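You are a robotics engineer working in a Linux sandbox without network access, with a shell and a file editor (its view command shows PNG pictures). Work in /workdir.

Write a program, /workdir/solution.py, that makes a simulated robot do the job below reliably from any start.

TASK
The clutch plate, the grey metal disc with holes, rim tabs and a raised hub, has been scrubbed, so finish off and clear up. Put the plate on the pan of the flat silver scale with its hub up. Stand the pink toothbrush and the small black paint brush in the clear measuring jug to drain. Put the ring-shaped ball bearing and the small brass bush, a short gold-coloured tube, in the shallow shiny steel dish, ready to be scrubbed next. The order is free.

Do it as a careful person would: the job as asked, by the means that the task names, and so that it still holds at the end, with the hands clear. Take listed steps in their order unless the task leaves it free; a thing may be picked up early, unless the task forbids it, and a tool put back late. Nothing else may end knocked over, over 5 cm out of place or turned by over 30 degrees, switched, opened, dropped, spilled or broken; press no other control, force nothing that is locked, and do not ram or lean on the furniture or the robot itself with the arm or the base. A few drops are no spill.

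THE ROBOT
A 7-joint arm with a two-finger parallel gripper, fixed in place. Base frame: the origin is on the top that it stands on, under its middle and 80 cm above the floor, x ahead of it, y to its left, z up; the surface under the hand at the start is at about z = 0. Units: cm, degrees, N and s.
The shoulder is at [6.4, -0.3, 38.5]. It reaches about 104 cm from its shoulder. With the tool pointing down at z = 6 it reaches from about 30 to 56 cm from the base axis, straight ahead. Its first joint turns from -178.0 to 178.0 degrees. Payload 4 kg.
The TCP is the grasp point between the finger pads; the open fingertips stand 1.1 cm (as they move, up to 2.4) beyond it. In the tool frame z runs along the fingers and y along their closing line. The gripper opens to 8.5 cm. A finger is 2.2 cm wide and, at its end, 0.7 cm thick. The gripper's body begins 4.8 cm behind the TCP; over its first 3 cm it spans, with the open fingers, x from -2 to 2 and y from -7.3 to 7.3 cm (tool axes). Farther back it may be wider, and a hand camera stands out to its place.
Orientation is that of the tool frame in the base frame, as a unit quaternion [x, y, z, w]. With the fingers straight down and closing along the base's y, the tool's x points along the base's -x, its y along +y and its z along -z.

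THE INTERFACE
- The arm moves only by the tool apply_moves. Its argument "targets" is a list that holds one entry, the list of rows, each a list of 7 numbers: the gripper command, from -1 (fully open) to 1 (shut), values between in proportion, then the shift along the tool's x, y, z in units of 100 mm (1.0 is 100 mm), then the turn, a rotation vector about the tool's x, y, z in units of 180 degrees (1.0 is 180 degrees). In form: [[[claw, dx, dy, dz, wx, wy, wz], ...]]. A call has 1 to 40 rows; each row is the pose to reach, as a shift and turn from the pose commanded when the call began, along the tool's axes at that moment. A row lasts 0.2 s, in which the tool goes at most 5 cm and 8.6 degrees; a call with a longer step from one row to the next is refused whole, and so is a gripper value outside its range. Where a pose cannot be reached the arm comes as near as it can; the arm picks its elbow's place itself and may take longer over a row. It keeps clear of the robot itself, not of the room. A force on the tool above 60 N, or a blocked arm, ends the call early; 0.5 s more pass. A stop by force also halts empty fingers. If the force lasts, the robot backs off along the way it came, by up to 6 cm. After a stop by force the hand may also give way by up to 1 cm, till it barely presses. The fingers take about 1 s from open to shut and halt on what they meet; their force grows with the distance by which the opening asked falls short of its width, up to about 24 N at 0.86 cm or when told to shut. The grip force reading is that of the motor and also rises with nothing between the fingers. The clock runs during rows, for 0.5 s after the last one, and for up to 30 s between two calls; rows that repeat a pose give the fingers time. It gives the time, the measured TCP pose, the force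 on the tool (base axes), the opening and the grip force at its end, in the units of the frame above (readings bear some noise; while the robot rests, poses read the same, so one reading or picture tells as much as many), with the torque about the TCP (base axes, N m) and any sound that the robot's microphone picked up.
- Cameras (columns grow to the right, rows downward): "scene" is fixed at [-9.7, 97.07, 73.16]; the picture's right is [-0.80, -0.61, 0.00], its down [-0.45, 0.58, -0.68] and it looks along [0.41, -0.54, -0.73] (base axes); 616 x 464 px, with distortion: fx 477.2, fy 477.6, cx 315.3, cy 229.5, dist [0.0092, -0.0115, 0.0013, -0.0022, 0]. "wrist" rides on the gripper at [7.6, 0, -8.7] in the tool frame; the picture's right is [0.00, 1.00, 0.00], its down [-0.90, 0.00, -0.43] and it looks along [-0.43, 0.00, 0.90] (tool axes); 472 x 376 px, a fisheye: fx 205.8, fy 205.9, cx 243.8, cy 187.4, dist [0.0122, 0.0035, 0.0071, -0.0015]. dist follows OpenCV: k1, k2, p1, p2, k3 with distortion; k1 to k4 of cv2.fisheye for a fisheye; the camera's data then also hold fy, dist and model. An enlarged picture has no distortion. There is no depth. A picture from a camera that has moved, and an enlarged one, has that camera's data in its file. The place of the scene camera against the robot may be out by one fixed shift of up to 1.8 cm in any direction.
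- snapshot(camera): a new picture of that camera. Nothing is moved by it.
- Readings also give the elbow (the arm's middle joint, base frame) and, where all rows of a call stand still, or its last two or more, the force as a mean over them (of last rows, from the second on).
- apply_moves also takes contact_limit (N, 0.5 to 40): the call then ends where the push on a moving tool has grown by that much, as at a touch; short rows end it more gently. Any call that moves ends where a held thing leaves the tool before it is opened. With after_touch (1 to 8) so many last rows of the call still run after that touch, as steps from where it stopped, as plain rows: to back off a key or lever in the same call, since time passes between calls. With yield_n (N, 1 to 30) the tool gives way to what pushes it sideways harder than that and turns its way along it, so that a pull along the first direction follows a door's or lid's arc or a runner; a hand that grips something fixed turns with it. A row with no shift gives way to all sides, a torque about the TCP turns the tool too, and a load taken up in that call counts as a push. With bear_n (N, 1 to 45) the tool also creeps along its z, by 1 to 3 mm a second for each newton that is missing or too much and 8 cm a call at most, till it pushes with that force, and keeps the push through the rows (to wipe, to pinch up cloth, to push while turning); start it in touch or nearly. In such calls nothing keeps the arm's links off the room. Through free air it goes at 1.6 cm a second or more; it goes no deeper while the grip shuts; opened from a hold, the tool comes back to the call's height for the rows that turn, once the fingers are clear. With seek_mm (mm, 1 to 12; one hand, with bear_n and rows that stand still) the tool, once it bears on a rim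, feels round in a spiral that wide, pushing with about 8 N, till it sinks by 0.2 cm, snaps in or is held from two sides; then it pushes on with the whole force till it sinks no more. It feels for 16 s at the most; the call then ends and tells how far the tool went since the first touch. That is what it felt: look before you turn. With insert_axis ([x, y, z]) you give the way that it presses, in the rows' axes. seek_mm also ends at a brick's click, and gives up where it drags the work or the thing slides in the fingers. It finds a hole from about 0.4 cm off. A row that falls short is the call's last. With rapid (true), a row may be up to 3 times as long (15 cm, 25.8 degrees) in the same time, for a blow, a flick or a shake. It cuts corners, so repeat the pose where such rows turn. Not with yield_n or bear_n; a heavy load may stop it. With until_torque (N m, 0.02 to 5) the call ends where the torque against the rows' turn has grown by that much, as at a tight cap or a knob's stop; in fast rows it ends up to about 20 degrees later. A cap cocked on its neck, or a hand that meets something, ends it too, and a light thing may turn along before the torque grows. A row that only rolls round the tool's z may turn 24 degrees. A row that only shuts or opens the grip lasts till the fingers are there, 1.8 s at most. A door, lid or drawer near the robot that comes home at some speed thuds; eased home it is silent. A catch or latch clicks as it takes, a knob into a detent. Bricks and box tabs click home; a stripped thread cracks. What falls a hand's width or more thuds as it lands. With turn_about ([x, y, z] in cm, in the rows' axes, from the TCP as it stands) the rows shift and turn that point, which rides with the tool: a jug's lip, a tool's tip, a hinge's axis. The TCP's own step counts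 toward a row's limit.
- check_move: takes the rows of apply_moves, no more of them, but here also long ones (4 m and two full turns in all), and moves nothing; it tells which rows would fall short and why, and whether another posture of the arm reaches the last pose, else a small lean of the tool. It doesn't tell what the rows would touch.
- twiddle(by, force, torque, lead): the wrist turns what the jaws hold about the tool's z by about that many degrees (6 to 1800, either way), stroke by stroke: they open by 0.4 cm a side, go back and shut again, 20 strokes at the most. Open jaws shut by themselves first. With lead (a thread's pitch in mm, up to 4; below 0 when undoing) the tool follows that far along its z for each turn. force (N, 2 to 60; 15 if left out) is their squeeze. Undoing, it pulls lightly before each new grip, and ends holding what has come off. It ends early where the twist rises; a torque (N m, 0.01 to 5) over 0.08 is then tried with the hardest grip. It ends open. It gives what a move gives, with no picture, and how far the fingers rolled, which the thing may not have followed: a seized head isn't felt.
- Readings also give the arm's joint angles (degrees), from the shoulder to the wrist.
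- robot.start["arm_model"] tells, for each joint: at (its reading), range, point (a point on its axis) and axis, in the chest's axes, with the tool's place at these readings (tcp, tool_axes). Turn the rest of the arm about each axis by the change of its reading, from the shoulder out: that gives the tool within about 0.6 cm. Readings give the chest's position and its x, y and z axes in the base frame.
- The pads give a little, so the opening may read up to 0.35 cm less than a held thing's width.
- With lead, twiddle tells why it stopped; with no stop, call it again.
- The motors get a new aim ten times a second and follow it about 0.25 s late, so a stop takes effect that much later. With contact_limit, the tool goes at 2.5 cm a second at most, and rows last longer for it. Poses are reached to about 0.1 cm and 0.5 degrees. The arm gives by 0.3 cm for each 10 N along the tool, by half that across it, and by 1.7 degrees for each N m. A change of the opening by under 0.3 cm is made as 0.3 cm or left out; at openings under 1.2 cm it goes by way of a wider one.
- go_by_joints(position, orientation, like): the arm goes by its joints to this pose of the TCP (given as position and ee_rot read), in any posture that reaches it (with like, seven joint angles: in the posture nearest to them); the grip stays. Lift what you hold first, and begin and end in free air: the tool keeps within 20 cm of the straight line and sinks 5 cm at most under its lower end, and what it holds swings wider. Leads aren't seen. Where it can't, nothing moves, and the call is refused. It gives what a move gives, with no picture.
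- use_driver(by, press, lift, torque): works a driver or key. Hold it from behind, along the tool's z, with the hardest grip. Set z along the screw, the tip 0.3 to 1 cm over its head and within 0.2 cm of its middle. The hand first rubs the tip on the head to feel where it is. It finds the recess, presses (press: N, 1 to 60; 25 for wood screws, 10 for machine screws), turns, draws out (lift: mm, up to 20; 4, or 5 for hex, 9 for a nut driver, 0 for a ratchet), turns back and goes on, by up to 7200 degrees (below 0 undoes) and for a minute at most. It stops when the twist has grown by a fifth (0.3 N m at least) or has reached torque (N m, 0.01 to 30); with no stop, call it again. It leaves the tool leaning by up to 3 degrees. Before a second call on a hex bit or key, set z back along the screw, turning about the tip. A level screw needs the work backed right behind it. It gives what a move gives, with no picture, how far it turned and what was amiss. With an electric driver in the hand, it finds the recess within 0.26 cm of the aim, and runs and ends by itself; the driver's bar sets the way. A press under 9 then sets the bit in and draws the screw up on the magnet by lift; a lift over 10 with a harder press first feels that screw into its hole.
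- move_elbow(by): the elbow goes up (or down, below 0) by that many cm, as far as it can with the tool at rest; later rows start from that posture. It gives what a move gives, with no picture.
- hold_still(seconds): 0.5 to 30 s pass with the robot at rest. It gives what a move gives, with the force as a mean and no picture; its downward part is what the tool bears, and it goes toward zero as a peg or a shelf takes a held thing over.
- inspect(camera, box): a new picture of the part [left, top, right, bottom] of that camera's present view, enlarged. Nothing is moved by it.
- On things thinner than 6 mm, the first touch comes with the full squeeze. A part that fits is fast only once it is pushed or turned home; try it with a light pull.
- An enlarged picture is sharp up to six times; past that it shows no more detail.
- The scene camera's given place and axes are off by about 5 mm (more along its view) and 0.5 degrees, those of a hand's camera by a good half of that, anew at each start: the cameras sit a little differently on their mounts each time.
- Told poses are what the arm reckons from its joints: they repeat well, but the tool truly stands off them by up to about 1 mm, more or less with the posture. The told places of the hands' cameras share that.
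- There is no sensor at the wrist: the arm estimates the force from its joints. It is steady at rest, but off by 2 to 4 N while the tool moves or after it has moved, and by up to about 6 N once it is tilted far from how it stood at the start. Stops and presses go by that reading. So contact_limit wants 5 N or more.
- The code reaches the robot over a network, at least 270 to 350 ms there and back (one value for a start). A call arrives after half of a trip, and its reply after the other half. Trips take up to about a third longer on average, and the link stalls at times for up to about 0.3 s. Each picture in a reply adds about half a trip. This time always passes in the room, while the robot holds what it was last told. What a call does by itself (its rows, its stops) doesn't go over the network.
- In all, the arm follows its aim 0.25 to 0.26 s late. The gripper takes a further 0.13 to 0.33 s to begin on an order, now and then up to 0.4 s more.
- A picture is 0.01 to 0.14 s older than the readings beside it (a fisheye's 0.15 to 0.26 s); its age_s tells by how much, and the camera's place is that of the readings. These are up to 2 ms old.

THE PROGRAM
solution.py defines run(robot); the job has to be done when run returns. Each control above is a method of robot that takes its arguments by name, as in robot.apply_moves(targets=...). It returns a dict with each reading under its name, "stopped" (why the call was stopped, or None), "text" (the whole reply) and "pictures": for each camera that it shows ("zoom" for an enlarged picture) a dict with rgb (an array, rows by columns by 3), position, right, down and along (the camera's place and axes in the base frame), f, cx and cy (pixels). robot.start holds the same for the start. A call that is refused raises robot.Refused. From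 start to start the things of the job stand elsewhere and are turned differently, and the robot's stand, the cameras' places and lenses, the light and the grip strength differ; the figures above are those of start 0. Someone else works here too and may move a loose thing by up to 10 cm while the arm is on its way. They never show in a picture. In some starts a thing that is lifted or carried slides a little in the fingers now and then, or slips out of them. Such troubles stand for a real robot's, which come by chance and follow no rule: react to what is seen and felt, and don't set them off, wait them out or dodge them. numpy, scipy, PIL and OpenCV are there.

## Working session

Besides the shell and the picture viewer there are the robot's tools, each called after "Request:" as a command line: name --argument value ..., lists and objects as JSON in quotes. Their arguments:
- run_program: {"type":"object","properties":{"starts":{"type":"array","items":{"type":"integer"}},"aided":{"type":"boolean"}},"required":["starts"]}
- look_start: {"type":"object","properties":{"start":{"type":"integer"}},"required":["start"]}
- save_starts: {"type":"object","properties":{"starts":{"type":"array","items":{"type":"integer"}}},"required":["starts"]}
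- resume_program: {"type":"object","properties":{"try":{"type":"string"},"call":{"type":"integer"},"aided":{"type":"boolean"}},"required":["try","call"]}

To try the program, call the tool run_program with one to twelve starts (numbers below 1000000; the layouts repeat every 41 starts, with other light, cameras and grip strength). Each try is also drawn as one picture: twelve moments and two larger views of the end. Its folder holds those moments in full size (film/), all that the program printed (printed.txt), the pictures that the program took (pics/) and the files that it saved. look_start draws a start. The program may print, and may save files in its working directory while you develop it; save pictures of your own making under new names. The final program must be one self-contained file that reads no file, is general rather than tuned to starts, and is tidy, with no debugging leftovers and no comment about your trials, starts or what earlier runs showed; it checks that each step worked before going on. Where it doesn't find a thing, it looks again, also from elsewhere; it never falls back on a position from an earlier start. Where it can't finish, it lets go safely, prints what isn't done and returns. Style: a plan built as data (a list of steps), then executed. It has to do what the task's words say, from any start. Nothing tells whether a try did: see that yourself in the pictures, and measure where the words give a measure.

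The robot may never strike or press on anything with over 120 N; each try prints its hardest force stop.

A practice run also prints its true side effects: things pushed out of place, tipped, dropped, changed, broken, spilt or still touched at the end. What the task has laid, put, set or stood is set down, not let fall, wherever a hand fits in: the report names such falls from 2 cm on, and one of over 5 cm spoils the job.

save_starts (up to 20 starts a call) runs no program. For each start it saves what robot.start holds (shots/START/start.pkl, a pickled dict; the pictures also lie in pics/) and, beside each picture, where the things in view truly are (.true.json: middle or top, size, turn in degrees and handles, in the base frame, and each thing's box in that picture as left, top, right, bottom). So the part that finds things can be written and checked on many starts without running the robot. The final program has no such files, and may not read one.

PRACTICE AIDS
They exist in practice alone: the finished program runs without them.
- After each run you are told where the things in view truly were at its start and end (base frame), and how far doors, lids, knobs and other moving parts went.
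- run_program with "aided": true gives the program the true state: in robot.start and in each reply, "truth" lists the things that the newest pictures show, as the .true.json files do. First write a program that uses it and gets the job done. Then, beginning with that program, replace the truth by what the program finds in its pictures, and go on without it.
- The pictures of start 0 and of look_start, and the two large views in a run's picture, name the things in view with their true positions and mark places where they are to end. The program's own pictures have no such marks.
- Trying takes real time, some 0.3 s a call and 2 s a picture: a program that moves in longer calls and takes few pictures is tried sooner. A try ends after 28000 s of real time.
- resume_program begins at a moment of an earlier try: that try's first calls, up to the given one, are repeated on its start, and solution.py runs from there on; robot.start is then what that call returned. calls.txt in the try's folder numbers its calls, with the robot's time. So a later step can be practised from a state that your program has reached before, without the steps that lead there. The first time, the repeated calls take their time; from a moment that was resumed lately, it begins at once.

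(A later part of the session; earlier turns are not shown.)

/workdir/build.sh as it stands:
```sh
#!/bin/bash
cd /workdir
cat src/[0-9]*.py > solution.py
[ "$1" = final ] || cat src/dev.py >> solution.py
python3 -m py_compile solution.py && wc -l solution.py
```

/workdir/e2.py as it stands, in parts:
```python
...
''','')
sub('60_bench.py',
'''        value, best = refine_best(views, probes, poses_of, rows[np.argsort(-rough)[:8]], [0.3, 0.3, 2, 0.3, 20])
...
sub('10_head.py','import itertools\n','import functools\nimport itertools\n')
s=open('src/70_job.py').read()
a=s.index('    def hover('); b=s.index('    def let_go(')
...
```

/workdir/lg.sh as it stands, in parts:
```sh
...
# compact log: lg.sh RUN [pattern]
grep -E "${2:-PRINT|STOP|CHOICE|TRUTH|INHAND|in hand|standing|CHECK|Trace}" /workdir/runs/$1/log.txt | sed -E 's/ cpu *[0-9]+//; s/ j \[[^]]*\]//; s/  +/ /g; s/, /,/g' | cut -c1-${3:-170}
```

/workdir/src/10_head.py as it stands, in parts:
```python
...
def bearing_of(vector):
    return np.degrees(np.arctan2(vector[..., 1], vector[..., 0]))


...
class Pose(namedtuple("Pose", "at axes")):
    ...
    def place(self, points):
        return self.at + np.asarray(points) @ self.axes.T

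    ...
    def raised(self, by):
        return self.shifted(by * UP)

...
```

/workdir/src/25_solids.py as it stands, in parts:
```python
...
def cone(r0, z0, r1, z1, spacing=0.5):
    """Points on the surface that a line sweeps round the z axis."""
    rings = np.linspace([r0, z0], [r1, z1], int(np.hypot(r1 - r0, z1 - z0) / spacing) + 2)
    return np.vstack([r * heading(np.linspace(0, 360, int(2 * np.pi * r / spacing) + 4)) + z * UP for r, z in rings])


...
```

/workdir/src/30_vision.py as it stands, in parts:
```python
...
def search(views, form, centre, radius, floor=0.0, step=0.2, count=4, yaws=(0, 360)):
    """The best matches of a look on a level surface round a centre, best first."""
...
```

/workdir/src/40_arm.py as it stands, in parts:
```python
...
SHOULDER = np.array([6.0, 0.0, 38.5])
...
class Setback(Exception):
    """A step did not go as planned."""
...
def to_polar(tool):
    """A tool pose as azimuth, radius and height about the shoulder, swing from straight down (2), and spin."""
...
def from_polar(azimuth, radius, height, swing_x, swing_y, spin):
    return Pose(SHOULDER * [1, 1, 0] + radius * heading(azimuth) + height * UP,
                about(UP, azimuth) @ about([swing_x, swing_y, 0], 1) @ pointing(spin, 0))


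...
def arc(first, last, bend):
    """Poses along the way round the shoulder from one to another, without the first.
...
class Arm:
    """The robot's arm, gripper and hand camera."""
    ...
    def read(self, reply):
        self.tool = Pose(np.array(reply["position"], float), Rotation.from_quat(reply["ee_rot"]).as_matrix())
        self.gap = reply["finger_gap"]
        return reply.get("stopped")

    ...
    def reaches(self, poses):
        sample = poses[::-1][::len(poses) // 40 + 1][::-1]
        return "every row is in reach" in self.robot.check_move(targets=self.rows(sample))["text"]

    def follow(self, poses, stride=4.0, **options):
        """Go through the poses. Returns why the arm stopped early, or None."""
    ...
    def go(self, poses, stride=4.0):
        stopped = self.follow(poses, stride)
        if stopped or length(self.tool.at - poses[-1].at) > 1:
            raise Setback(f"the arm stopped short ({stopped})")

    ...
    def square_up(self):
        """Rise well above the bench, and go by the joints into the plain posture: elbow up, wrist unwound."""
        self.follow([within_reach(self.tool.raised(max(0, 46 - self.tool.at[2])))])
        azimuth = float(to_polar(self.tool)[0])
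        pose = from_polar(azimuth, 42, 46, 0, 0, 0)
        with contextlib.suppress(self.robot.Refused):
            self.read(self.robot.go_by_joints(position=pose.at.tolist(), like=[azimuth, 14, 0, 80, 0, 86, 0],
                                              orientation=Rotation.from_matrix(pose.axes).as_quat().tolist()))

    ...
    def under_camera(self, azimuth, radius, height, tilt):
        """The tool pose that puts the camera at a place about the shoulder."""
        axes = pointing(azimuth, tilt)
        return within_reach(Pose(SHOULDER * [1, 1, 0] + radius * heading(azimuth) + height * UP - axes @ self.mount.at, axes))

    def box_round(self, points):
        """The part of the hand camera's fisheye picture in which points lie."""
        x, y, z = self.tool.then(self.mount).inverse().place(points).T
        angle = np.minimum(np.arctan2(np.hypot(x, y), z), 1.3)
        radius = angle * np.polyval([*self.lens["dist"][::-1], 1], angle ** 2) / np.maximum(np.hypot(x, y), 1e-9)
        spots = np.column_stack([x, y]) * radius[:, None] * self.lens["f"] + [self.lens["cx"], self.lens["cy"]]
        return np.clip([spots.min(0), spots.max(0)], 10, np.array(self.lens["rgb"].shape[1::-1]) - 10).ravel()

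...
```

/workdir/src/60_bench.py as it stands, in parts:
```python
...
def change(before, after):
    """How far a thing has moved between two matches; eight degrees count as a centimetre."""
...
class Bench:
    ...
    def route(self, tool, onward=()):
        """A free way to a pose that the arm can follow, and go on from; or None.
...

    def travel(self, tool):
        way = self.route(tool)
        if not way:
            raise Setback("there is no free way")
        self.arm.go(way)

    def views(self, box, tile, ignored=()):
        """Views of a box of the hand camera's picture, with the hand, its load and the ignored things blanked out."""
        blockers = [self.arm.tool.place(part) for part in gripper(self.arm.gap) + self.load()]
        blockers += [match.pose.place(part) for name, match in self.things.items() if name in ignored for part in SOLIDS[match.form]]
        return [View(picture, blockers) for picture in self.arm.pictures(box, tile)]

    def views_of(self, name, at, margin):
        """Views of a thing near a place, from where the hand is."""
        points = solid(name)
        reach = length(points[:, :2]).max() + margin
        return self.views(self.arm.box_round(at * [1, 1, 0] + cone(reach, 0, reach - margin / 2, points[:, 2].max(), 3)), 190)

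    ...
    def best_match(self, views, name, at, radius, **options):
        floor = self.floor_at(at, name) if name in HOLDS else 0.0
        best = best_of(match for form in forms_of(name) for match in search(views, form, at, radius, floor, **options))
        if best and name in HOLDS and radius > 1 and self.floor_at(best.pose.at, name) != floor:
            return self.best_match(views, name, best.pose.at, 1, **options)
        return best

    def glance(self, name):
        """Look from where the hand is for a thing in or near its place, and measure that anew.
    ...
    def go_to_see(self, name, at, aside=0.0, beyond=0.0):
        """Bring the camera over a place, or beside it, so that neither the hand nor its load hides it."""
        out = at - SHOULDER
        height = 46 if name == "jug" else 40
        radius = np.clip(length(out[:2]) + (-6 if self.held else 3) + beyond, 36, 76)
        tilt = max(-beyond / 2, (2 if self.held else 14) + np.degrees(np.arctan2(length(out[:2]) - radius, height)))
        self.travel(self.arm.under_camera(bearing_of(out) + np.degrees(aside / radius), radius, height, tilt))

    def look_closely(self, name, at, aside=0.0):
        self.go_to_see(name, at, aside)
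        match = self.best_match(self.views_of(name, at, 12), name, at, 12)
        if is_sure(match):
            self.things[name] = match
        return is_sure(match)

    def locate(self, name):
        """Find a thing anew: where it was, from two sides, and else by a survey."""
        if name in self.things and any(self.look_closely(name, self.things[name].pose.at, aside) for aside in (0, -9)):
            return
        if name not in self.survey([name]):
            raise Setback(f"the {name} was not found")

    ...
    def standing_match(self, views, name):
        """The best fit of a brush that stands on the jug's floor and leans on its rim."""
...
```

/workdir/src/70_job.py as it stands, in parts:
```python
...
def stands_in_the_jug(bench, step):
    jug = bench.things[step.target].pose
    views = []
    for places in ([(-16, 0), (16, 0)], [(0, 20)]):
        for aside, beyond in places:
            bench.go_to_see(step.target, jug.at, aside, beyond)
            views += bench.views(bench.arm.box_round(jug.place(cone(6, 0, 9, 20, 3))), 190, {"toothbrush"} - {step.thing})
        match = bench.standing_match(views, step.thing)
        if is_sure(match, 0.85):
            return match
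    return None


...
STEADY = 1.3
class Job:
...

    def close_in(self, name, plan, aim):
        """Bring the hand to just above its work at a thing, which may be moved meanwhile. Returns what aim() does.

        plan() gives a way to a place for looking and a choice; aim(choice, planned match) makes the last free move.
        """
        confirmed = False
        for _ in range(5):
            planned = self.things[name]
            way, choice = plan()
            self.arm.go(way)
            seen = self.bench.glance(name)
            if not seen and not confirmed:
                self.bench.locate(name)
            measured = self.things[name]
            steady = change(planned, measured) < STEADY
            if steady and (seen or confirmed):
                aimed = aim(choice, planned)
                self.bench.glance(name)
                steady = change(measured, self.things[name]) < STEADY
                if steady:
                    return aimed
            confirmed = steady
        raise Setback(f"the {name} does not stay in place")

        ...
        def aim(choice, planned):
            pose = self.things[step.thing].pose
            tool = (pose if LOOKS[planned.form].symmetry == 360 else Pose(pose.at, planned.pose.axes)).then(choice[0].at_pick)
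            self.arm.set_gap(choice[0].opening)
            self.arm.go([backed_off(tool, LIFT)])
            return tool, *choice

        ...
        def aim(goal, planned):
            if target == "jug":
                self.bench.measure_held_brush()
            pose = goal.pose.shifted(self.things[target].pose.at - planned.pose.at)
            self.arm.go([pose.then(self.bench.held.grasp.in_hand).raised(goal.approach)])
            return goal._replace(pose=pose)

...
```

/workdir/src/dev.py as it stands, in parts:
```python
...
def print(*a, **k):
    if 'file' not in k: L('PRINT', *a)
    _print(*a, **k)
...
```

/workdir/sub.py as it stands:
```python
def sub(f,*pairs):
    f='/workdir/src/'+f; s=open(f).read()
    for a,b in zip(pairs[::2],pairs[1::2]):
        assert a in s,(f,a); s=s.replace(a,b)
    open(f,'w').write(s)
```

Request:
run_program --starts '[72,75,77,78,79,81,88]' --aided true

```text
start 72: the program ran to its end; ended at 616 s after 342 calls; force stops 0; side effects: none; picture: runs/022_start72/film.png
truly, at the start (base frame, cm): clutch plate middle [36.3, 48.2, 1.7], turned -84.0 degrees; parts scale pan top [44.8, 70.0, 1.8], turned -90.0 degrees; toothbrush middle [44.1, 31.9, 0.7], turned 125.0 degrees; measuring jug middle [29.0, 16.5, 7.3], turned -90.0 degrees; oil brush middle [62.9, 38.8, 0.7], turned -62.0 degrees; ball bearing middle [18.5, 55.6, 0.8], turned -27.0 degrees; bolt dish middle [19.0, 68.8, 2.1], turned 97.0 degrees; brass bush middle [26.3, 41.6, 1.1], turned 105.0 degrees
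truly, at the end (base frame, cm): clutch plate middle [44.8, 69.8, 3.5], turned -84.0 degrees; parts scale pan top [44.8, 70.0, 1.8], turned -90.0 degrees; toothbrush middle [29.7, 19.1, 8.5], turned 117.0 degrees; measuring jug middle [29.0, 16.5, 7.3], turned -90.0 degrees; oil brush middle [26.3, 18.0, 8.7], turned 1.0 degrees; ball bearing middle [19.3, 70.1, 2.2], turned -12.0 degrees; bolt dish middle [19.0, 68.8, 2.1], turned 97.0 degrees; brass bush middle [18.5, 65.1, 2.5], turned 120.0 degrees
truly, parts that move: parts scale tare button slides from 0 (shut) to 2 (open) mm: -0 at the start, -0 to -0 on the way, -0 at the end
Done: put the brass bush in the steel dish
Done: put the ball bearing in the steel dish
Done: put the clutch plate on the scale's pan, hub up
Done: stand the paint brush in the jug
Done: stand the toothbrush in the jug

start 75: the program ran to its end; ended at 582 s after 337 calls; force stops 0; side effects: none; picture: runs/022_start75/film.png
truly, at the start (base frame, cm): clutch plate middle [75.2, 10.2, 1.7], turned 62.0 degrees; parts scale pan top [88.2, 24.9, 1.8], turned -135.0 degrees; toothbrush middle [60.8, -1.5, 0.7], turned 80.0 degrees; measuring jug middle [39.3, -1.7, 7.3], turned -135.0 degrees; oil brush middle [81.4, -8.1, 0.7], turned -168.0 degrees; ball bearing middle [52.1, 7.6, 0.8], turned 123.0 degrees; bolt dish middle [60.4, 21.6, 2.1], turned 133.0 degrees; brass bush middle [41.9, 14.0, 1.1], turned 130.0 degrees
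truly, at the end (base frame, cm): clutch plate middle [88.3, 24.8, 3.5], turned 68.0 degrees; parts scale pan top [88.2, 24.9, 1.8], turned -135.0 degrees; toothbrush middle [41.0, 0.0, 8.6], turned 107.0 degrees; measuring jug middle [39.3, -1.7, 7.3], turned -135.0 degrees; oil brush middle [38.7, 1.3, 8.7], turned -62.0 degrees; ball bearing middle [62.2, 21.6, 2.2], turned 142.0 degrees; bolt dish middle [60.4, 21.6, 2.1], turned 132.0 degrees; brass bush middle [57.1, 20.3, 2.5], turned 99.0 degrees
truly, parts that move: parts scale tare button slides from 0 (shut) to 2 (open) mm: -0 at the start, -0 to -0 on the way, -0 at the end
Done: put the brass bush in the steel dish
Done: put the ball bearing in the steel dish
Done: put the clutch plate on the scale's pan, hub up
Done: stand the paint brush in the jug
Done: stand the toothbrush in the jug

start 77: the program ran to its end; ended at 715 s after 409 calls; force stops 0; side effects: none; picture: runs/022_start77/film.png
truly, at the start (base frame, cm): clutch plate middle [40.9, 45.3, 1.7], turned -134.0 degrees; parts scale pan top [44.8, 65.0, 1.8], turned -90.0 degrees; toothbrush middle [44.1, 26.9, 0.7], turned 125.0 degrees; measuring jug middle [29.0, 11.5, 7.3], turned -90.0 degrees; oil brush middle [59.1, 33.5, 0.7], turned -121.0 degrees; ball bearing middle [23.2, 37.1, 0.8], turned -99.0 degrees; bolt dish middle [16.9, 63.5, 2.1], turned -104.0 degrees; brass bush middle [32.0, 33.2, 1.1], turned 100.0 degrees
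truly, at the end (base frame, cm): clutch plate middle [44.3, 65.1, 3.5], turned -134.0 degrees; parts scale pan top [44.8, 65.0, 1.8], turned -90.0 degrees; toothbrush middle [28.0, 11.8, 8.6], turned 160.0 degrees; measuring jug middle [29.0, 11.5, 7.3], turned -90.0 degrees; oil brush middle [27.1, 14.0, 8.5], turned -31.0 degrees; ball bearing middle [16.5, 62.3, 2.2], turned -68.0 degrees; bolt dish middle [16.9, 63.5, 2.1], turned -104.0 degrees; brass bush middle [17.1, 67.2, 2.5], turned 131.0 degrees
truly, parts that move: parts scale tare button slides from 0 (shut) to 2 (open) mm: -0 at the start, -0 to -0 on the way, -0 at the end
Setback: the arm stopped short (stopped in row 4: the arm was blocked (arm near the robot's body); the commanded pose is now the measured one).
Setback: the arm stopped short (stopped in row 8: the arm was blocked (arm near the robot's body); the commanded pose is now the measured one).
Setback: the fingers missed the bearing.
Setback: the arm stopped short (stopped in row 5: the held thing left the tool; the commanded pose is now the measured one).
Setback: the arm stopped short (stopped in row 5: the held thing left the tool; the commanded pose is now the measured one).
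Done: put the brass bush in the steel dish
Done: put the ball bearing in the steel dish
Done: put the clutch plate on the scale's pan, hub up
Done: stand the paint brush in the jug
Done: stand the toothbrush in the jug

start 78: the program ran to its end; ended at 602 s after 358 calls; force stops 0; side effects: none; picture: runs/022_start78/film.png
truly, at the start (base frame, cm): clutch plate middle [46.6, 49.7, 1.7], turned 1.0 degrees; parts scale pan top [44.8, 70.0, 1.8], turned -90.0 degrees; toothbrush middle [44.1, 31.9, 0.7], turned 125.0 degrees; measuring jug middle [24.2, 20.2, 7.3], turned 86.0 degrees; oil brush middle [62.4, 34.1, 0.7], turned -44.0 degrees; ball bearing middle [31.2, 33.9, 0.8], turned -2.0 degrees; bolt dish middle [19.4, 77.8, 2.1], turned 78.0 degrees; brass bush middle [23.8, 57.7, 1.1], turned -113.0 degrees
truly, at the end (base frame, cm): clutch plate middle [44.5, 69.7, 3.5], turned 17.0 degrees; parts scale pan top [44.8, 70.0, 1.8], turned -90.0 degrees; toothbrush middle [23.9, 19.7, 8.6], turned 166.0 degrees; measuring jug middle [24.2, 20.2, 7.3], turned 86.0 degrees; oil brush middle [21.6, 18.7, 8.6], turned 2.0 degrees; ball bearing middle [19.6, 79.0, 2.2], turned -34.0 degrees; bolt dish middle [19.4, 77.8, 2.1], turned 78.0 degrees; brass bush middle [19.1, 74.0, 2.5], turned -112.0 degrees
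truly, parts that move: parts scale tare button slides from 0 (shut) to 2 (open) mm: -0 at the start, -0 to -0 on the way, -0 at the end
Setback: the arm stopped short (stopped in row 7: the held thing left the tool; the commanded pose is now the measured one).
Done: put the brass bush in the steel dish
Done: put the ball bearing in the steel dish
Done: put the clutch plate on the scale's pan, hub up
Done: stand the paint brush in the jug
Done: stand the toothbrush in the jug

start 79: the program ran to its end; ended at 635 s after 383 calls; force stops 0; side effects: none; picture: runs/022_start79/film.png
truly, at the start (base frame, cm): clutch plate middle [67.7, 5.8, 1.7], turned 61.0 degrees; parts scale pan top [81.2, 17.8, 1.8], turned -135.0 degrees; toothbrush middle [53.7, -8.6, 0.7], turned 80.0 degrees; measuring jug middle [32.2, -8.8, 7.3], turned -135.0 degrees; oil brush middle [76.4, -15.0, 0.7], turned 59.0 degrees; ball bearing middle [56.9, 17.6, 0.8], turned 24.0 degrees; bolt dish middle [60.9, 34.4, 2.1], turned -150.0 degrees; brass bush middle [45.7, 22.3, 1.1], turned -47.0 degrees; exhaust stub middle [70.6, -35.4, 7.5], turned -135.0 degrees; fan cowl middle [31.1, -31.1, 2.3], turned -105.0 degrees; 14 mm T wrench middle [67.0, -49.9, 21.1], turned -135.0 degrees
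truly, at the end (base frame, cm): clutch plate middle [81.2, 17.9, 3.5], turned 76.0 degrees; parts scale pan top [81.2, 17.8, 1.8], turned -135.0 degrees; toothbrush middle [33.0, -7.2, 8.5], turned 145.0 degrees; measuring jug middle [32.2, -8.8, 7.3], turned -135.0 degrees; oil brush middle [30.8, -9.5, 8.8], turned 30.0 degrees; ball bearing middle [61.7, 35.1, 2.2], turned 38.0 degrees; bolt dish middle [60.9, 34.4, 2.1], turned -150.0 degrees; brass bush middle [57.7, 32.6, 2.5], turned -47.0 degrees
truly, parts that move: parts scale tare button slides from 0 (shut) to 2 (open) mm: -0 at the start, -0 to -0 on the way, -0 at the end
Setback: the arm stopped short (stopped in row 6: the held thing left the tool; the commanded pose is now the measured one).
Done: put the brass bush in the steel dish
Done: put the ball bearing in the steel dish
Done: put the clutch plate on the scale's pan, hub up
Done: stand the paint brush in the jug
Done: stand the toothbrush in the jug

start 81: the program ran to its end; ended at 623 s after 333 calls; force stops 0; side effects: none; picture: runs/022_start81/film.png
truly, at the start (base frame, cm): clutch plate middle [48.2, 37.5, 1.7], turned 17.0 degrees; parts scale pan top [44.8, 55.0, 1.8], turned -90.0 degrees; toothbrush middle [44.1, 16.9, 0.7], turned 125.0 degrees; measuring jug middle [29.0, 1.5, 7.3], turned -90.0 degrees; oil brush middle [61.2, 20.1, 0.7], turned -130.0 degrees; ball bearing middle [27.4, 17.8, 0.8], turned -62.0 degrees; bolt dish middle [19.8, 44.9, 2.1], turned -161.0 degrees; brass bush middle [28.2, 32.5, 1.1], turned -160.0 degrees
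truly, at the end (base frame, cm): clutch plate middle [44.9, 54.8, 3.5], turned 32.0 degrees; parts scale pan top [44.8, 55.0, 1.8], turned -90.0 degrees; toothbrush middle [29.7, 4.3, 8.3], turned 98.0 degrees; measuring jug middle [29.0, 1.5, 7.3], turned -90.0 degrees; oil brush middle [26.6, 3.0, 8.6], turned 1.0 degrees; ball bearing middle [23.8, 52.6, 2.2], turned -52.0 degrees; bolt dish middle [23.2, 51.7, 2.1], turned -159.0 degrees; brass bush middle [22.2, 48.1, 2.5], turned -146.0 degrees
truly, parts that move: parts scale tare button slides from 0 (shut) to 2 (open) mm: -0 at the start, -0 to -0 on the way, -0 at the end
Done: put the brass bush in the steel dish
Done: put the ball bearing in the steel dish
Done: put the clutch plate on the scale's pan, hub up
Done: stand the paint brush in the jug
Done: stand the toothbrush in the jug

start 88: the program ran to its end; ended at 637 s after 364 calls; force stops 0; side effects: none; picture: runs/022_start88/film.png
truly, at the start (base frame, cm): clutch plate middle [42.9, 51.8, 1.7], turned 154.0 degrees; parts scale pan top [44.8, 70.0, 1.8], turned -90.0 degrees; toothbrush middle [44.1, 31.9, 0.7], turned 125.0 degrees; measuring jug middle [29.0, 16.5, 7.3], turned -90.0 degrees; oil brush middle [62.2, 33.2, 0.7], turned -96.0 degrees; ball bearing middle [28.0, 37.0, 0.8], turned 82.0 degrees; bolt dish middle [23.5, 60.6, 2.1], turned 90.0 degrees; brass bush middle [20.9, 47.9, 1.1], turned -25.0 degrees
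truly, at the end (base frame, cm): clutch plate middle [44.6, 69.9, 3.5], turned 155.0 degrees; parts scale pan top [44.8, 70.0, 1.8], turned -90.0 degrees; toothbrush middle [28.5, 18.3, 8.6], turned 152.0 degrees; measuring jug middle [29.0, 16.5, 7.3], turned -90.0 degrees; oil brush middle [26.3, 18.0, 8.7], turned -2.0 degrees; ball bearing middle [23.7, 61.3, 2.2], turned 112.0 degrees; bolt dish middle [23.5, 60.6, 2.1], turned 90.0 degrees; brass bush middle [22.7, 56.8, 2.5], turned -25.0 degrees
truly, parts that move: parts scale tare button slides from 0 (shut) to 2 (open) mm: -0 at the start, -0 to -0 on the way, -0 at the end
Done: put the brass bush in the steel dish
Done: put the ball bearing in the steel dish
Done: put the clutch plate on the scale's pan, hub up
Done: stand the paint brush in the jug
Done: stand the toothbrush in the jug
```

```bash
cd /workdir; c() { sed -E 's/ cpu *[0-9]+//; s/  +/ /g; s/, /,/g' | cut -c1-175; }; echo == 77; awk '/survey/{f=1} f' runs/022_start77/log.txt | grep -v "^\[.*\]     " | awk '/CHOICE plate/{exit} 1' | c | head -120 | awk '/CHOICE bearing/{f=1} f' | head -75; echo == 81; grep -E "TRUTH" runs/022_start81/log.txt | c
```

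```text
== 77
[131 228s] CHOICE bearing final cost 0.00 tilt 0 at [0.0,0.0,2.2] width 5.2
[132 228s] route to [66.0,41.0,12.0,0.0,-0.0,-6.0] (12,'top',30)
[133 240s] move 14 [22.8,37.2,12.1] gap 8.5 0N Fz -1.4 j [65,39,-1,114,1,27,-7] 
[134 240s] match 12 r 1.5 bearing 0.91 at [22.7,37.2,0.0] yaw 0 | err [-0.49,0.14] yaw 99 z 0.8 tilt 0
[135 243s] move 4 [22.8,37.2,12.1] gap 7.6 0N Fz -1.4 j [65,39,-1,114,1,27,-7] 
[135 243s] TRUTH moved ball bearing [23.2,37.1,0.8] -> [27.7,31.9,0.8] yaw -99.0 -98.0 tilt 0
[136 244s] move 4 [22.7,37.2,6.7] gap 7.6 0N Fz -0.3 j [65,47,-1,114,1,20,-7] 
[136 244s] TRUTH moved ball bearing [27.7,31.9,0.8] -> [28.6,30.8,0.8] yaw -98.0 -98.0 tilt 0
[137 244s] match 13 r 1.5 bearing 0.08 at [22.7,36.1,0.0] yaw 0 | err [-5.89,5.34] yaw 98 z 0.8 tilt 0
[141 244s] match 14 r 12 bearing 0.50 at [28.3,31.0,0.0] yaw 0 | err [-0.34,0.16] yaw 98 z 0.8 tilt 0
[142 250s] move 8cl [22.7,37.2,4.2] gap 7.6 0N Fz 0.7 j [65,50,0,114,2,15,-7] 
[143 252s] move 10cl [22.8,37.3,2.2] gap 7.6 0N Fz -0.4 j [65,53,0,114,2,13,-7] 
[144 255s] move 4 [22.7,37.2,2.4] gap 0.0 23N Fz 2.3 j [65,53,0,114,2,13,-7] 
[145 258s] move 4 [22.8,37.3,2.3] gap 7.6 0N Fz -1.2 j [65,53,-1,114,2,13,-7] 
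[146 259s] move 4 [22.6,37.2,6.7] gap 7.6 0N Fz -1.9 j [66,47,0,114,2,19,-8] 
[146 259s] PRINT Setback: the fingers missed the bearing.
[148 263s] move 4 [22.6,37.2,6.7] gap 8.46 0N Fz -1.9 j [66,47,0,114,2,19,-8] 
[149 265s] move 6 [22.6,37.3,13.0] gap 8.46 0N Fz 0.0 j [65,38,-1,114,2,28,-8] 
[150 267s] move 4 [22.6,37.3,13.0] gap 8.46 0N Fz 0.0 j [65,38,-1,114,2,28,-8] 
[151 267s] route to [66.0,38.0,30.0,0.0,-10.0,0.0] (8,'top',30)
[152 270s] move 10 [21.6,34.4,30.2] gap 8.46 0N Fz -2.0 j [63,10,-3,117,1,43,-1] 
[153 270s] match 15 r 12 bearing 0.89 at [28.2,30.9,0.0] yaw 0 | err [-0.36,0.11] yaw 98 z 0.8 tilt 0
[153 270s] CHOICE bearing final cost 0.00 tilt 0 at [0.0,0.0,2.2] width 5.2
[154 270s] route to [54.0,38.0,12.0,0.0,-0.0,6.0] (8,'top',30)
[155 279s] move 10 [28.2,30.9,12.1] gap 8.46 0N Fz -0.2 j [53,38,-1,119,1,24,5] 
[156 279s] match 16 r 1.5 bearing 0.91 at [28.1,31.0,0.0] yaw 0 | err [-0.46,0.16] yaw 98 z 0.8 tilt 0
[157 281s] move 4 [28.2,30.9,12.1] gap 7.6 0N Fz -0.2 j [53,38,-1,119,1,24,5] 
[158 283s] move 4 [28.1,31.0,6.7] gap 7.6 0N Fz -0.6 j [54,45,-1,120,1,15,4] 
[159 283s] match 17 r 1.5 bearing 0.77 at [28.1,31.0,0.0] yaw 0 | err [-0.51,0.16] yaw 98 z 0.8 tilt 0
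[160 286s] move 8cl [28.1,31.0,4.2] gap 7.6 0N Fz -0.8 j [54,49,0,119,2,12,4] 
[161 289s] move 11cl [28.1,31.0,2.2] gap 7.6 0N Fz -0.6 j [54,52,-1,119,2,9,4] 
[162 291s] move 4 [28.2,31.0,2.3] gap 5.15 31N Fz 1.8 j [54,52,0,119,2,9,4] 
[163 293s] move 5 [28.1,30.9,6.7] gap 4.1 0N Fz -0.3 j [54,46,-1,120,2,15,4] INHAND [0.25,0.14,-4.4] tilt 0/0 STOP stopped in row 5: the held thing left the tool; the commande
[163 293s] PRINT Setback: the arm stopped short (stopped in row 5: the held thing left the tool; the commanded pose is now the measured one).
[165 297s] move 4 [28.1,30.9,6.6] gap 1.29 0N Fz -0.2 j [54,46,-1,120,2,15,4] INHAND [0.25,0.14,-4.38] tilt 0/0
[166 299s] move 6 [28.1,30.9,13.0] gap 1.29 0N Fz -1.4 j [53,36,-1,119,2,25,4] 
[167 301s] move 4 [28.1,30.9,13.0] gap 8.46 0N Fz -1.4 j [53,36,-1,119,2,25,4] 
[168 301s] route to [54.0,35.0,30.0,0.0,-10.0,0.0] (8,'top',30)
[169 304s] move 10 [26.4,28.4,30.2] gap 8.46 0N Fz -1.4 j [52,7,-2,122,0,42,0] 
[170 304s] match 18 r 12 bearing 0.91 at [27.7,31.3,0.0] yaw 0 | err [-0.41,0.06] yaw 99 z 0.8 tilt 0
[170 304s] CHOICE bearing final cost 0.00 tilt 0 at [0.0,0.0,2.2] width 5.2
[171 304s] route to [55.0,38.0,12.0,0.0,-0.0,5.0] (8,'top',30)
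[172 314s] move 10 [27.8,31.3,12.2] gap 8.5 0N Fz -0.6 j [55,37,-1,119,2,23,3] 
[173 314s] match 19 r 1.5 bearing 0.91 at [27.6,31.3,0.0] yaw 0 | err [-0.51,0.11] yaw 99 z 0.8 tilt 0
[174 317s] move 4 [27.7,31.3,12.2] gap 7.6 0N Fz -0.6 j [55,37,-1,119,2,23,3] 
[175 319s] move 4 [27.6,31.2,6.7] gap 7.6 0N Fz -0.1 j [54,45,-1,120,2,15,4] 
[176 319s] match 20 r 1.5 bearing 0.81 at [27.5,31.3,0.0] yaw 0 | err [-0.56,0.09] yaw 99 z 0.8 tilt 0
[177 322s] move 8cl [27.6,31.3,4.2] gap 7.6 0N Fz -0.1 j [55,49,0,119,2,11,3] 
[178 324s] move 10cl [27.6,31.3,2.2] gap 7.6 0N Fz -1.2 j [55,52,0,119,2,9,3] 
[179 327s] move 4 [27.6,31.3,2.2] gap 5.15 32N Fz -1.4 j [55,52,0,119,2,9,3] 
[180 329s] move 5 [27.5,31.4,6.7] gap 5.15 31N Fz -1.1 j [55,46,0,120,2,15,3] INHAND [0.12,-0.12,-0.0] tilt 0/0
[181 329s] route to [80.0,63.0,8.0,0.0,-0.0,10.0] (13,'top',8)
[182 334s] move 15 [16.4,62.0,8.0] gap 5.15 32N Fz -1.3 j [77,63,-7,64,7,53,5] INHAND [0.06,-0.1,-0.79] tilt 1/0
[186 334s] match 21 r 1.5 dish 0.73 at [16.4,63.4,0.0] yaw 0 | err [-0.48,-0.15] yaw 104 z 2.1 tilt 0
[187 338s] move 3 [16.5,62.1,7.9] gap 5.15 31N Fz -2.0 j [78,64,-7,62,7,55,5] INHAND [0.11,-0.03,-0.85] tilt 0/0
[191 338s] match 22 r 1.5 dish 0.73 at [16.4,63.4,0.0] yaw 0 | err [-0.5,-0.1] yaw 104 z 2.1 tilt 0
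[192 342s] move 7cl [16.4,62.2,5.6] gap 5.15 33N Fz -2.3 j [78,66,-6,62,8,53,5] INHAND [0.03,-0.06,-0.8] tilt 0/0
[193 345s] move 11cl [16.4,62.2,4.4] gap 5.15 32N Fz -0.4 j [77,67,-7,62,7,51,5] INHAND [0.06,-0.06,-0.78] tilt 0/0 STOP stopped in row 8: the force on the tool changed by as 
[194 347s] move 4 [16.4,62.2,4.4] gap 6.47 0N Fz -0.8 j [77,67,-6,62,7,51,5] INHAND [0.06,-0.06,-0.78] tilt 0/0
[195 349s] move 7 [16.4,62.2,12.5] gap 6.47 0N Fz -1.9 j [77,60,-7,62,7,59,5] 
[196 351s] move 4 [16.4,62.2,12.5] gap 8.46 0N Fz -1.9 j [77,60,-7,62,7,59,5] 
[197 351s] route to [81.0,61.0,30.0,0.0,-10.0,0.0] (8,'top',30)
[198 354s] move 10 [15.9,60.4,30.2] gap 8.46 0N Fz -2.4 j [77,39,-7,71,6,60,-3] 
[199 354s] match 23 r 12 dish 0.90 at [16.4,63.2,0.0] yaw 0 | err [-0.5,-0.27] yaw 104 z 2.1 tilt 0
[200 354s] match 24 r 6 bearing 0.98 at [16.1,62.2,1.4] yaw 0 | err [-0.38,-0.1] yaw 68 z 2.2 tilt 0
== 81
[ 90 182s] TRUTH moved bolt dish [19.8,44.9,2.1] -> [23.2,51.7,2.1] yaw -161.0 -159.0 tilt 0
```

```bash
cd /workdir && c() { sed -E 's/ cpu *[0-9]+//; s/  +/ /g; s/, /,/g' | cut -c1-195; }; grep -B5 -A7 "PRINT.*blocked" runs/022_start77/log.txt | c; python3 - <<'E'
import re,glob
# second glances that were not sure
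S=dict(plate=.45,scale=.45,dish=.45,jug=.35,bearing=.55,bush=.5,toothbrush=.7); S['paint brush']=.4; S['lying bush']=.5
low={}
for f in sorted(glob.glob('runs/0[12]*/log.txt')):
    for l in open(f):
        m=re.search(r'match \d+ r 1.5 ([a-z ]+) ([\d.]+) at.*err \[(.*?)\]',l)
        if m and max(abs(float(x)) for x in m[3].split(','))<1: low.setdefault(m[1],[]).append(round(float(m[2])/S[m[1]],2))
for k,v in low.items(): print(k,len(v),sorted(v)[:8])
E
```

```text
[ 1 2s] move 4 [8.8,43.5,46.0] gap 8.5 0N Fz -0.7 j [81,17,-8,76,2,87,92] 
[ 2 2s] route to [85.0,47.0,46.0,0.0,-13.0,0.0] (18,'top',46)
[ 3 4s] move 20 [8.9,43.8,45.9] gap 8.5 0N Fz -1.5 j [82,17,-7,77,2,86,84] STOP stopped in row 4: the arm was blocked (arm near the robot's 
[ 3 4s] PRINT Setback: the arm stopped short (stopped in row 4: the arm was blocked (arm near the robot's body); the commanded pose is now the measured one).
[ 5 7s] move 4 [8.9,43.8,45.9] gap 8.5 0N Fz -1.6 j [82,17,-7,77,2,86,84] 
[ 6 9s] move 3 [8.9,43.8,45.9] gap 8.5 0N Fz -1.6 j [82,17,-7,77,2,86,84] 
[ 7 10s] move 4 [8.9,43.8,45.9] gap 8.5 0N Fz -1.6 j [82,17,-7,77,2,86,84] 
[ 8 12s] move 3 [8.9,43.8,46.0] gap 8.5 0N Fz -1.8 j [82,17,-7,76,2,86,84] 
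[ 9 12s] route to [89.0,47.0,46.0,0.0,-13.0,0.0] (16,'top',46)
[ 10 15s] move 18 [8.2,44.8,45.9] gap 8.5 0N Fz -0.9 j [78,16,-13,79,4,81,51] STOP stopped in row 8: the arm was blocked (arm near the robot's 
[ 10 15s] PRINT Setback: the arm stopped short (stopped in row 8: the arm was blocked (arm near the robot's body); the commanded pose is now the measured one).
[ 12 18s] move 4 [8.2,44.8,45.9] gap 8.5 0N Fz -0.9 j [78,16,-13,79,4,81,51] 
[ 13 20s] move 3 [8.2,44.8,45.9] gap 8.5 0N Fz -1.0 j [78,16,-13,79,4,81,51] 
[ 14 21s] move 4 [8.2,44.8,45.9] gap 8.5 0N Fz -0.9 j [78,16,-13,79,4,81,51] 
[ 15 23s] move 3 [8.2,44.9,46.0] gap 8.5 0N Fz -0.9 j [78,16,-13,79,4,81,51] 
[ 16 23s] route to [81.0,47.0,46.0,0.0,-13.0,0.0] (12,'top',46)
[ 17 27s] move 14 [13.3,46.0,45.8] gap 8.5 0N Fz -1.1 j [78,12,-4,85,1,70,-1] 
[ 22 27s] route to [68.0,47.0,46.0,0.0,-13.0,0.0] (6,'top',46)
bush 57 [1.86, 1.86, 1.86, 1.88, 1.88, 1.9, 1.9, 1.9]
dish 110 [0.89, 0.91, 0.91, 0.93, 1.0, 1.0, 1.02, 1.04]
bearing 66 [1.24, 1.25, 1.36, 1.38, 1.4, 1.4, 1.44, 1.45]
plate 67 [1.13, 1.22, 1.24, 1.31, 1.38, 1.44, 1.44, 1.44]
scale 56 [1.02, 1.02, 1.02, 1.02, 1.02, 1.02, 1.02, 1.04]
paint brush 115 [0.92, 1.05, 1.07, 1.12, 1.12, 1.27, 1.32, 1.32]
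jug 119 [0.86, 0.94, 1.0, 1.0, 1.03, 1.06, 1.09, 1.09]
toothbrush 57 [1.33, 1.33, 1.33, 1.34, 1.34, 1.34, 1.34, 1.34]
```

```bash
cd /workdir && cat runs/022_start77/pics/000_scene.json; echo; head -8 runs/022_start77/calls.txt; python3 - <<'E'
import cv2,numpy as np
a=cv2.imread('/workdir/runs/022_start77/pics/000_scene.png'); b=cv2.imread('/workdir/shots/5/pics/000_scene.png')
g=lambda x:(255*(x/255.)**.6).astype('u1')
h=min(a.shape[0],b.shape[0]); cv2.imwrite('/workdir/my/a.png',np.hstack([g(a)[:h],g(b)[:h]]))
E
```

```text
{"position": [66.41, 81.74, 90.19], "right": [-0.7423, 0.6701, 0.0], "down": [0.5491, 0.6083, -0.5731], "along": [-0.384, -0.4254, -0.8195], "f": 556.2, "cx": 315.3, "cy": 229.5, "fy": 556.7, "dist": [0.0092, -0.0115, 0.0013, -0.0022, 0], "model": "radial", "age_s": 0.106}
1 1.5 s apply_moves
2 2.2 s check_move
3 3.8 s apply_moves
4 5.6 s hold_still
5 7.3 s apply_moves
6 8.7 s apply_moves
7 10.3 s apply_moves
8 11.7 s apply_moves
```

View /workdir/my/a.png

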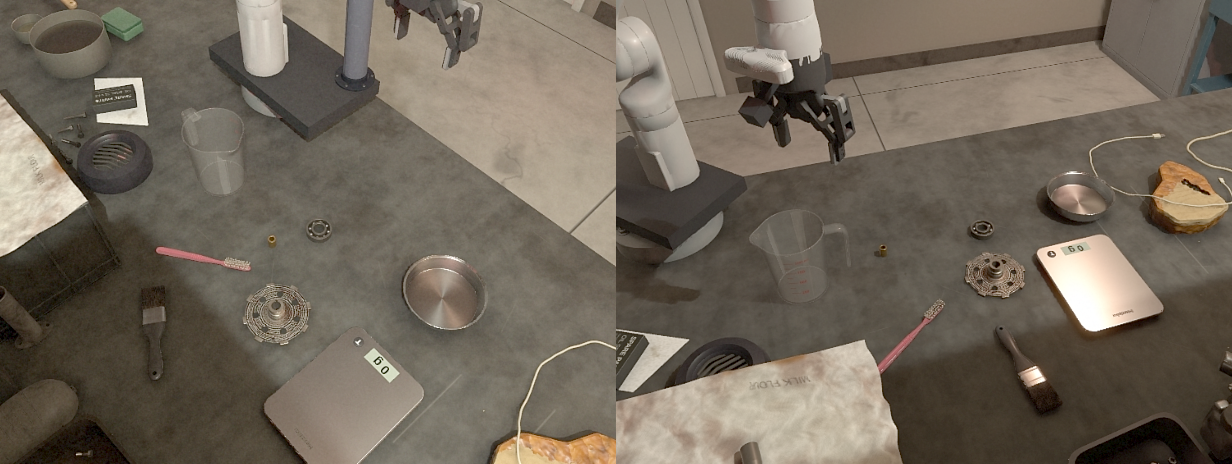

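```bash
cd /workdir && cat src/10_head.py src/20_shapes.py src/25_solids.py src/30_vision.py src/40_arm.py > solution.py && cat >> solution.py <<'E'

def run(robot):
    arm = Arm(robot)
    print(np.round(robot.start["joint angles"]))
    arm.go([arm.tool.raised(46 - arm.tool.at[2])])
    for az in (float(bearing_of(arm.tool.at - SHOULDER)), 45.0):
        pose = from_polar(az, 42, 46, 0, 0, 0)
        try:
            r = robot.go_by_joints(position=pose.at.tolist(), orientation=Rotation.from_matrix(pose.axes).as_quat().tolist(), like=[az, 12, 0, 85, 0, 83, 0])
            arm.read(r); print(round(az), r["joint angles"], r["stopped"])
        except robot.Refused as e:
            print(round(az), "REFUSED", e)
    for p in [(70,47,46),(80,47,46),(85,47,46),(90,47,46),(85,28,41),(85,40,30),(90,55,30),(95,62,12),(88,45,12)]:
        way = arc(arm.tool, from_polar(*p, 0, -10, 0), 0)
        ok = arm.reaches(way); st = arm.follow(way); r = robot.hold_still(seconds=0.5)
        print(p, ok, st and st[:70], np.round(r["joint angles"][:4]))
    raise SystemExit
E
```

```text
(no output)
```

Request:
run_program --starts '[77,6]'

```text
start 77: the program ran to its end; ended at 42 s after 30 calls; force stops 0; side effects: none; picture: runs/023_start77/film.png
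truly, at the start (base frame, cm): clutch plate middle [40.9, 45.3, 1.7], turned -134.0 degrees; parts scale pan top [44.8, 65.0, 1.8], turned -90.0 degrees; toothbrush middle [44.1, 26.9, 0.7], turned 125.0 degrees; measuring jug middle [29.0, 11.5, 7.3], turned -90.0 degrees; oil brush middle [59.1, 33.5, 0.7], turned -121.0 degrees; ball bearing middle [23.2, 37.1, 0.8], turned -99.0 degrees; bolt dish middle [16.9, 63.5, 2.1], turned -104.0 degrees; brass bush middle [32.0, 33.2, 1.1], turned 100.0 degrees
truly, at the end (base frame, cm): clutch plate middle [40.9, 45.3, 1.7], turned -134.0 degrees; parts scale pan top [44.8, 65.0, 1.8], turned -90.0 degrees; toothbrush middle [44.1, 26.9, 0.7], turned 125.0 degrees; measuring jug middle [29.0, 11.5, 7.3], turned -90.0 degrees; oil brush middle [59.1, 33.5, 0.7], turned -121.0 degrees; ball bearing middle [23.2, 37.1, 0.8], turned -99.0 degrees; bolt dish middle [16.9, 63.5, 2.1], turned -104.0 degrees; brass bush middle [32.0, 33.2, 1.1], turned 100.0 degrees; parts scale tare button middle [34.4, 59.5, 1.9], slid to -0.0 (shut 0.0, open 0.2); parts scale middle [43.0, 65.0, 0.9], turned -90.0 degrees
truly, parts that move: parts scale tare button slides from 0 (shut) to 2 (open) mm: -0 at the start, -0 to -0 on the way, -0 at the end
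[84. 18. -4. 84.  1. 78. 93.]
86 REFUSED it found no way there; nothing moved
45 [45.8, 14.5, 1.5, 79.6, -0.5, 85.9, 0.9] None
(70, 47, 46) True None [ 62.  15. -10.  81.]
(80, 47, 46) True None [ 69.  15. -15.  80.]
(85, 47, 46) True None [ 72.  15. -18.  80.]
(90, 47, 46) True None [ 75.  15. -20.  80.]
(85, 28, 41) True None [ 61. -11. -19. 116.]
(85, 40, 30) True None [ 68.  15. -20. 113.]
(90, 55, 30) True None [ 78.  32. -20.  86.]
(95, 62, 12) True None [ 87.  54. -15.  79.]
(88, 45, 12) True None [ 81.  40.  -9. 116.]

start 6: the program ran to its end; ended at 42 s after 30 calls; force stops 0; side effects: none; picture: runs/023_start6/film.png
truly, at the start (base frame, cm): clutch plate middle [42.9, 51.8, 1.7], turned 154.0 degrees; parts scale pan top [44.8, 70.0, 1.8], turned -90.0 degrees; toothbrush middle [44.1, 31.9, 0.7], turned 125.0 degrees; measuring jug middle [29.0, 16.5, 7.3], turned -90.0 degrees; oil brush middle [62.2, 33.2, 0.7], turned -96.0 degrees; ball bearing middle [28.0, 37.0, 0.8], turned 82.0 degrees; bolt dish middle [23.5, 60.6, 2.1], turned 90.0 degrees; brass bush middle [20.9, 47.9, 1.1], turned -25.0 degrees
truly, at the end (base frame, cm): clutch plate middle [42.9, 51.8, 1.7], turned 154.0 degrees; parts scale pan top [44.8, 70.0, 1.8], turned -90.0 degrees; toothbrush middle [44.1, 31.9, 0.7], turned 125.0 degrees; measuring jug middle [29.0, 16.5, 7.3], turned -90.0 degrees; oil brush middle [62.2, 33.2, 0.7], turned -96.0 degrees; ball bearing middle [28.0, 37.0, 0.8], turned 82.0 degrees; bolt dish middle [23.5, 60.6, 2.1], turned 90.0 degrees; brass bush middle [20.9, 47.9, 1.1], turned -25.0 degrees; parts scale tare button middle [34.4, 64.5, 1.9], slid to -0.0 (shut 0.0, open 0.2); parts scale middle [43.0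, 70.0, 0.9], turned -90.0 degrees
truly, parts that move: parts scale tare button slides from 0 (shut) to 2 (open) mm: -0 at the start, -0 to -0 on the way, -0 at the end
[98. 20. -3. 81.  1. 78. 78.]
101 REFUSED it found no way there; nothing moved
45 [45.0, 14.6, 0.3, 79.5, -0.2, 85.7, 0.5] None
(70, 47, 46) True None [ 62.  15. -11.  80.]
(80, 47, 46) True None [ 68.  15. -16.  81.]
(85, 47, 46) True None [ 71.  15. -18.  80.]
(90, 47, 46) True None [ 75.  16. -21.  80.]
(85, 28, 41) True None [ 64. -11. -16. 116.]
(85, 40, 30) True None [ 70.  14. -18. 114.]
(90, 55, 30) True None [ 79.  32. -17.  85.]
(95, 62, 12) True None [ 88.  54. -14.  79.]
(88, 45, 12) True None [ 82.  40.  -8. 116.]
```

```bash
cd /workdir && python3 - <<'E'
from sub import sub
sub('40_arm.py','azimuth = float(to_polar(self.tool)[0])','azimuth = float(np.clip(to_polar(self.tool)[0], -45, 45))')
sub('60_bench.py','''    def travel(self, tool):
        way = self.route(tool)
        if not way:
            raise Setback("there is no free way")
        self.arm.go(way)

''','',
'''        """Bring the camera over a place, or beside it, so that neither the hand nor its load hides it."""
''','''        """Bring the camera over a place, or beside it, so that neither the hand nor its load hides it.

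        Returns whether there was a way.
        """
''',
'''        self.travel(self.arm.under_camera(bearing_of(out) + np.degrees(aside / radius), radius, height, tilt))
''','''        way = self.route(self.arm.under_camera(bearing_of(out) + np.degrees(aside / radius), radius, height, tilt))
        if way:
            self.arm.go(way)
        return bool(way)
''',
'''        self.go_to_see(name, at, aside)
        match = self.best_match(self.views_of(name, at, 12), name, at, 12)
''','''        if not self.go_to_see(name, at, aside):
            return False
        match = self.best_match(self.views_of(name, at, 12), name, at, 12)
''',
'''            if way:
                self.arm.go(way)
                row.append(self.views(box, 120))
''','''            if way and not self.arm.follow(way):
                row.append(self.views(box, 120))
''')
sub('70_job.py','''            bench.go_to_see(step.target, jug.at, aside, beyond)
            views += bench.views(bench.arm.box_round(jug.place(cone(6, 0, 9, 20, 3))), 190, {"toothbrush"} - {step.thing})
        match = bench.standing_match(views, step.thing)
''','''            if bench.go_to_see(step.target, jug.at, aside, beyond):
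                views += bench.views(bench.arm.box_round(jug.place(cone(6, 0, 9, 20, 3))), 190, {"toothbrush"} - {step.thing})
        match = bench.standing_match(views, step.thing) if views else None
''',
'''    def close_in(self, name, plan, aim):''','''    def is_steady(self, name, hidden):
        """Look whether a thing is still where it was. Unless it is known to be hidden, find it anew if it isn't seen."""
        before = self.things[name]
        if self.bench.glance(name) or hidden:
            return change(before, self.things[name]) < STEADY
        self.bench.locate(name)
        return False

    def close_in(self, name, plan, aim):''',
'''        confirmed = False
''','''        hidden = False
''',
'''            seen = self.bench.glance(name)
            if not seen and not confirmed:
                self.bench.locate(name)
            measured = self.things[name]
            steady = change(planned, measured) < STEADY
            if steady and (seen or confirmed):
                aimed = aim(choice, planned)
                self.bench.glance(name)
                steady = change(measured, self.things[name]) < STEADY
                if steady:
                    return aimed
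            confirmed = steady
''','''            if self.is_steady(name, hidden):
                aimed = aim(choice, planned)
                if self.is_steady(name, hidden):
                    return aimed
            hidden = change(planned, self.things[name]) < STEADY
''')
E
grep -n "travel" src/*.py; ./build.sh; grep -n -B3 -A3 "TRUTH moved bolt" runs/022_start81/log.txt | cut -c1-150
```

```text
1389 solution.py
52-[ 88   179s cpu  82]   move 13 [28.4,32.6,12.5] gap 8.52 0N Fz 0.3 j [51,38,-7,116,9,26,-4] 
53-[ 89   179s cpu  82] match 6 r 1.5 bush 0.98 at [28.4, 32.6, 0.0] yaw 0 | err [0.21, 0.14] yaw 160 z 1.1 tilt 0
54-[ 90   182s cpu  82]   move 4 [28.4,32.6,12.5] gap 4.0 0N Fz 0.4 j [51,38,-7,116,9,26,-4] 
55:[ 90   182s cpu  82]    TRUTH moved bolt dish [19.8, 44.9, 2.1] -> [23.2, 51.7, 2.1] yaw -161.0 -159.0 tilt 0
56-[ 91   184s cpu  82]   move 4 [28.4,32.6,7.1] gap 4.0 0N Fz 0.2 j [52,46,-4,117,10,18,-5] 
57-[ 92   184s cpu  83] match 7 r 1.5 bush 0.94 at [28.4, 32.6, 0.0] yaw 0 | err [0.21, 0.14] yaw 160 z 1.1 tilt 0
58-[ 93   187s cpu  83]   move 8cl [28.4,32.6,4.5] gap 4.0 0N Fz 0.5 j [53,50,-4,116,11,15,-5] 
```

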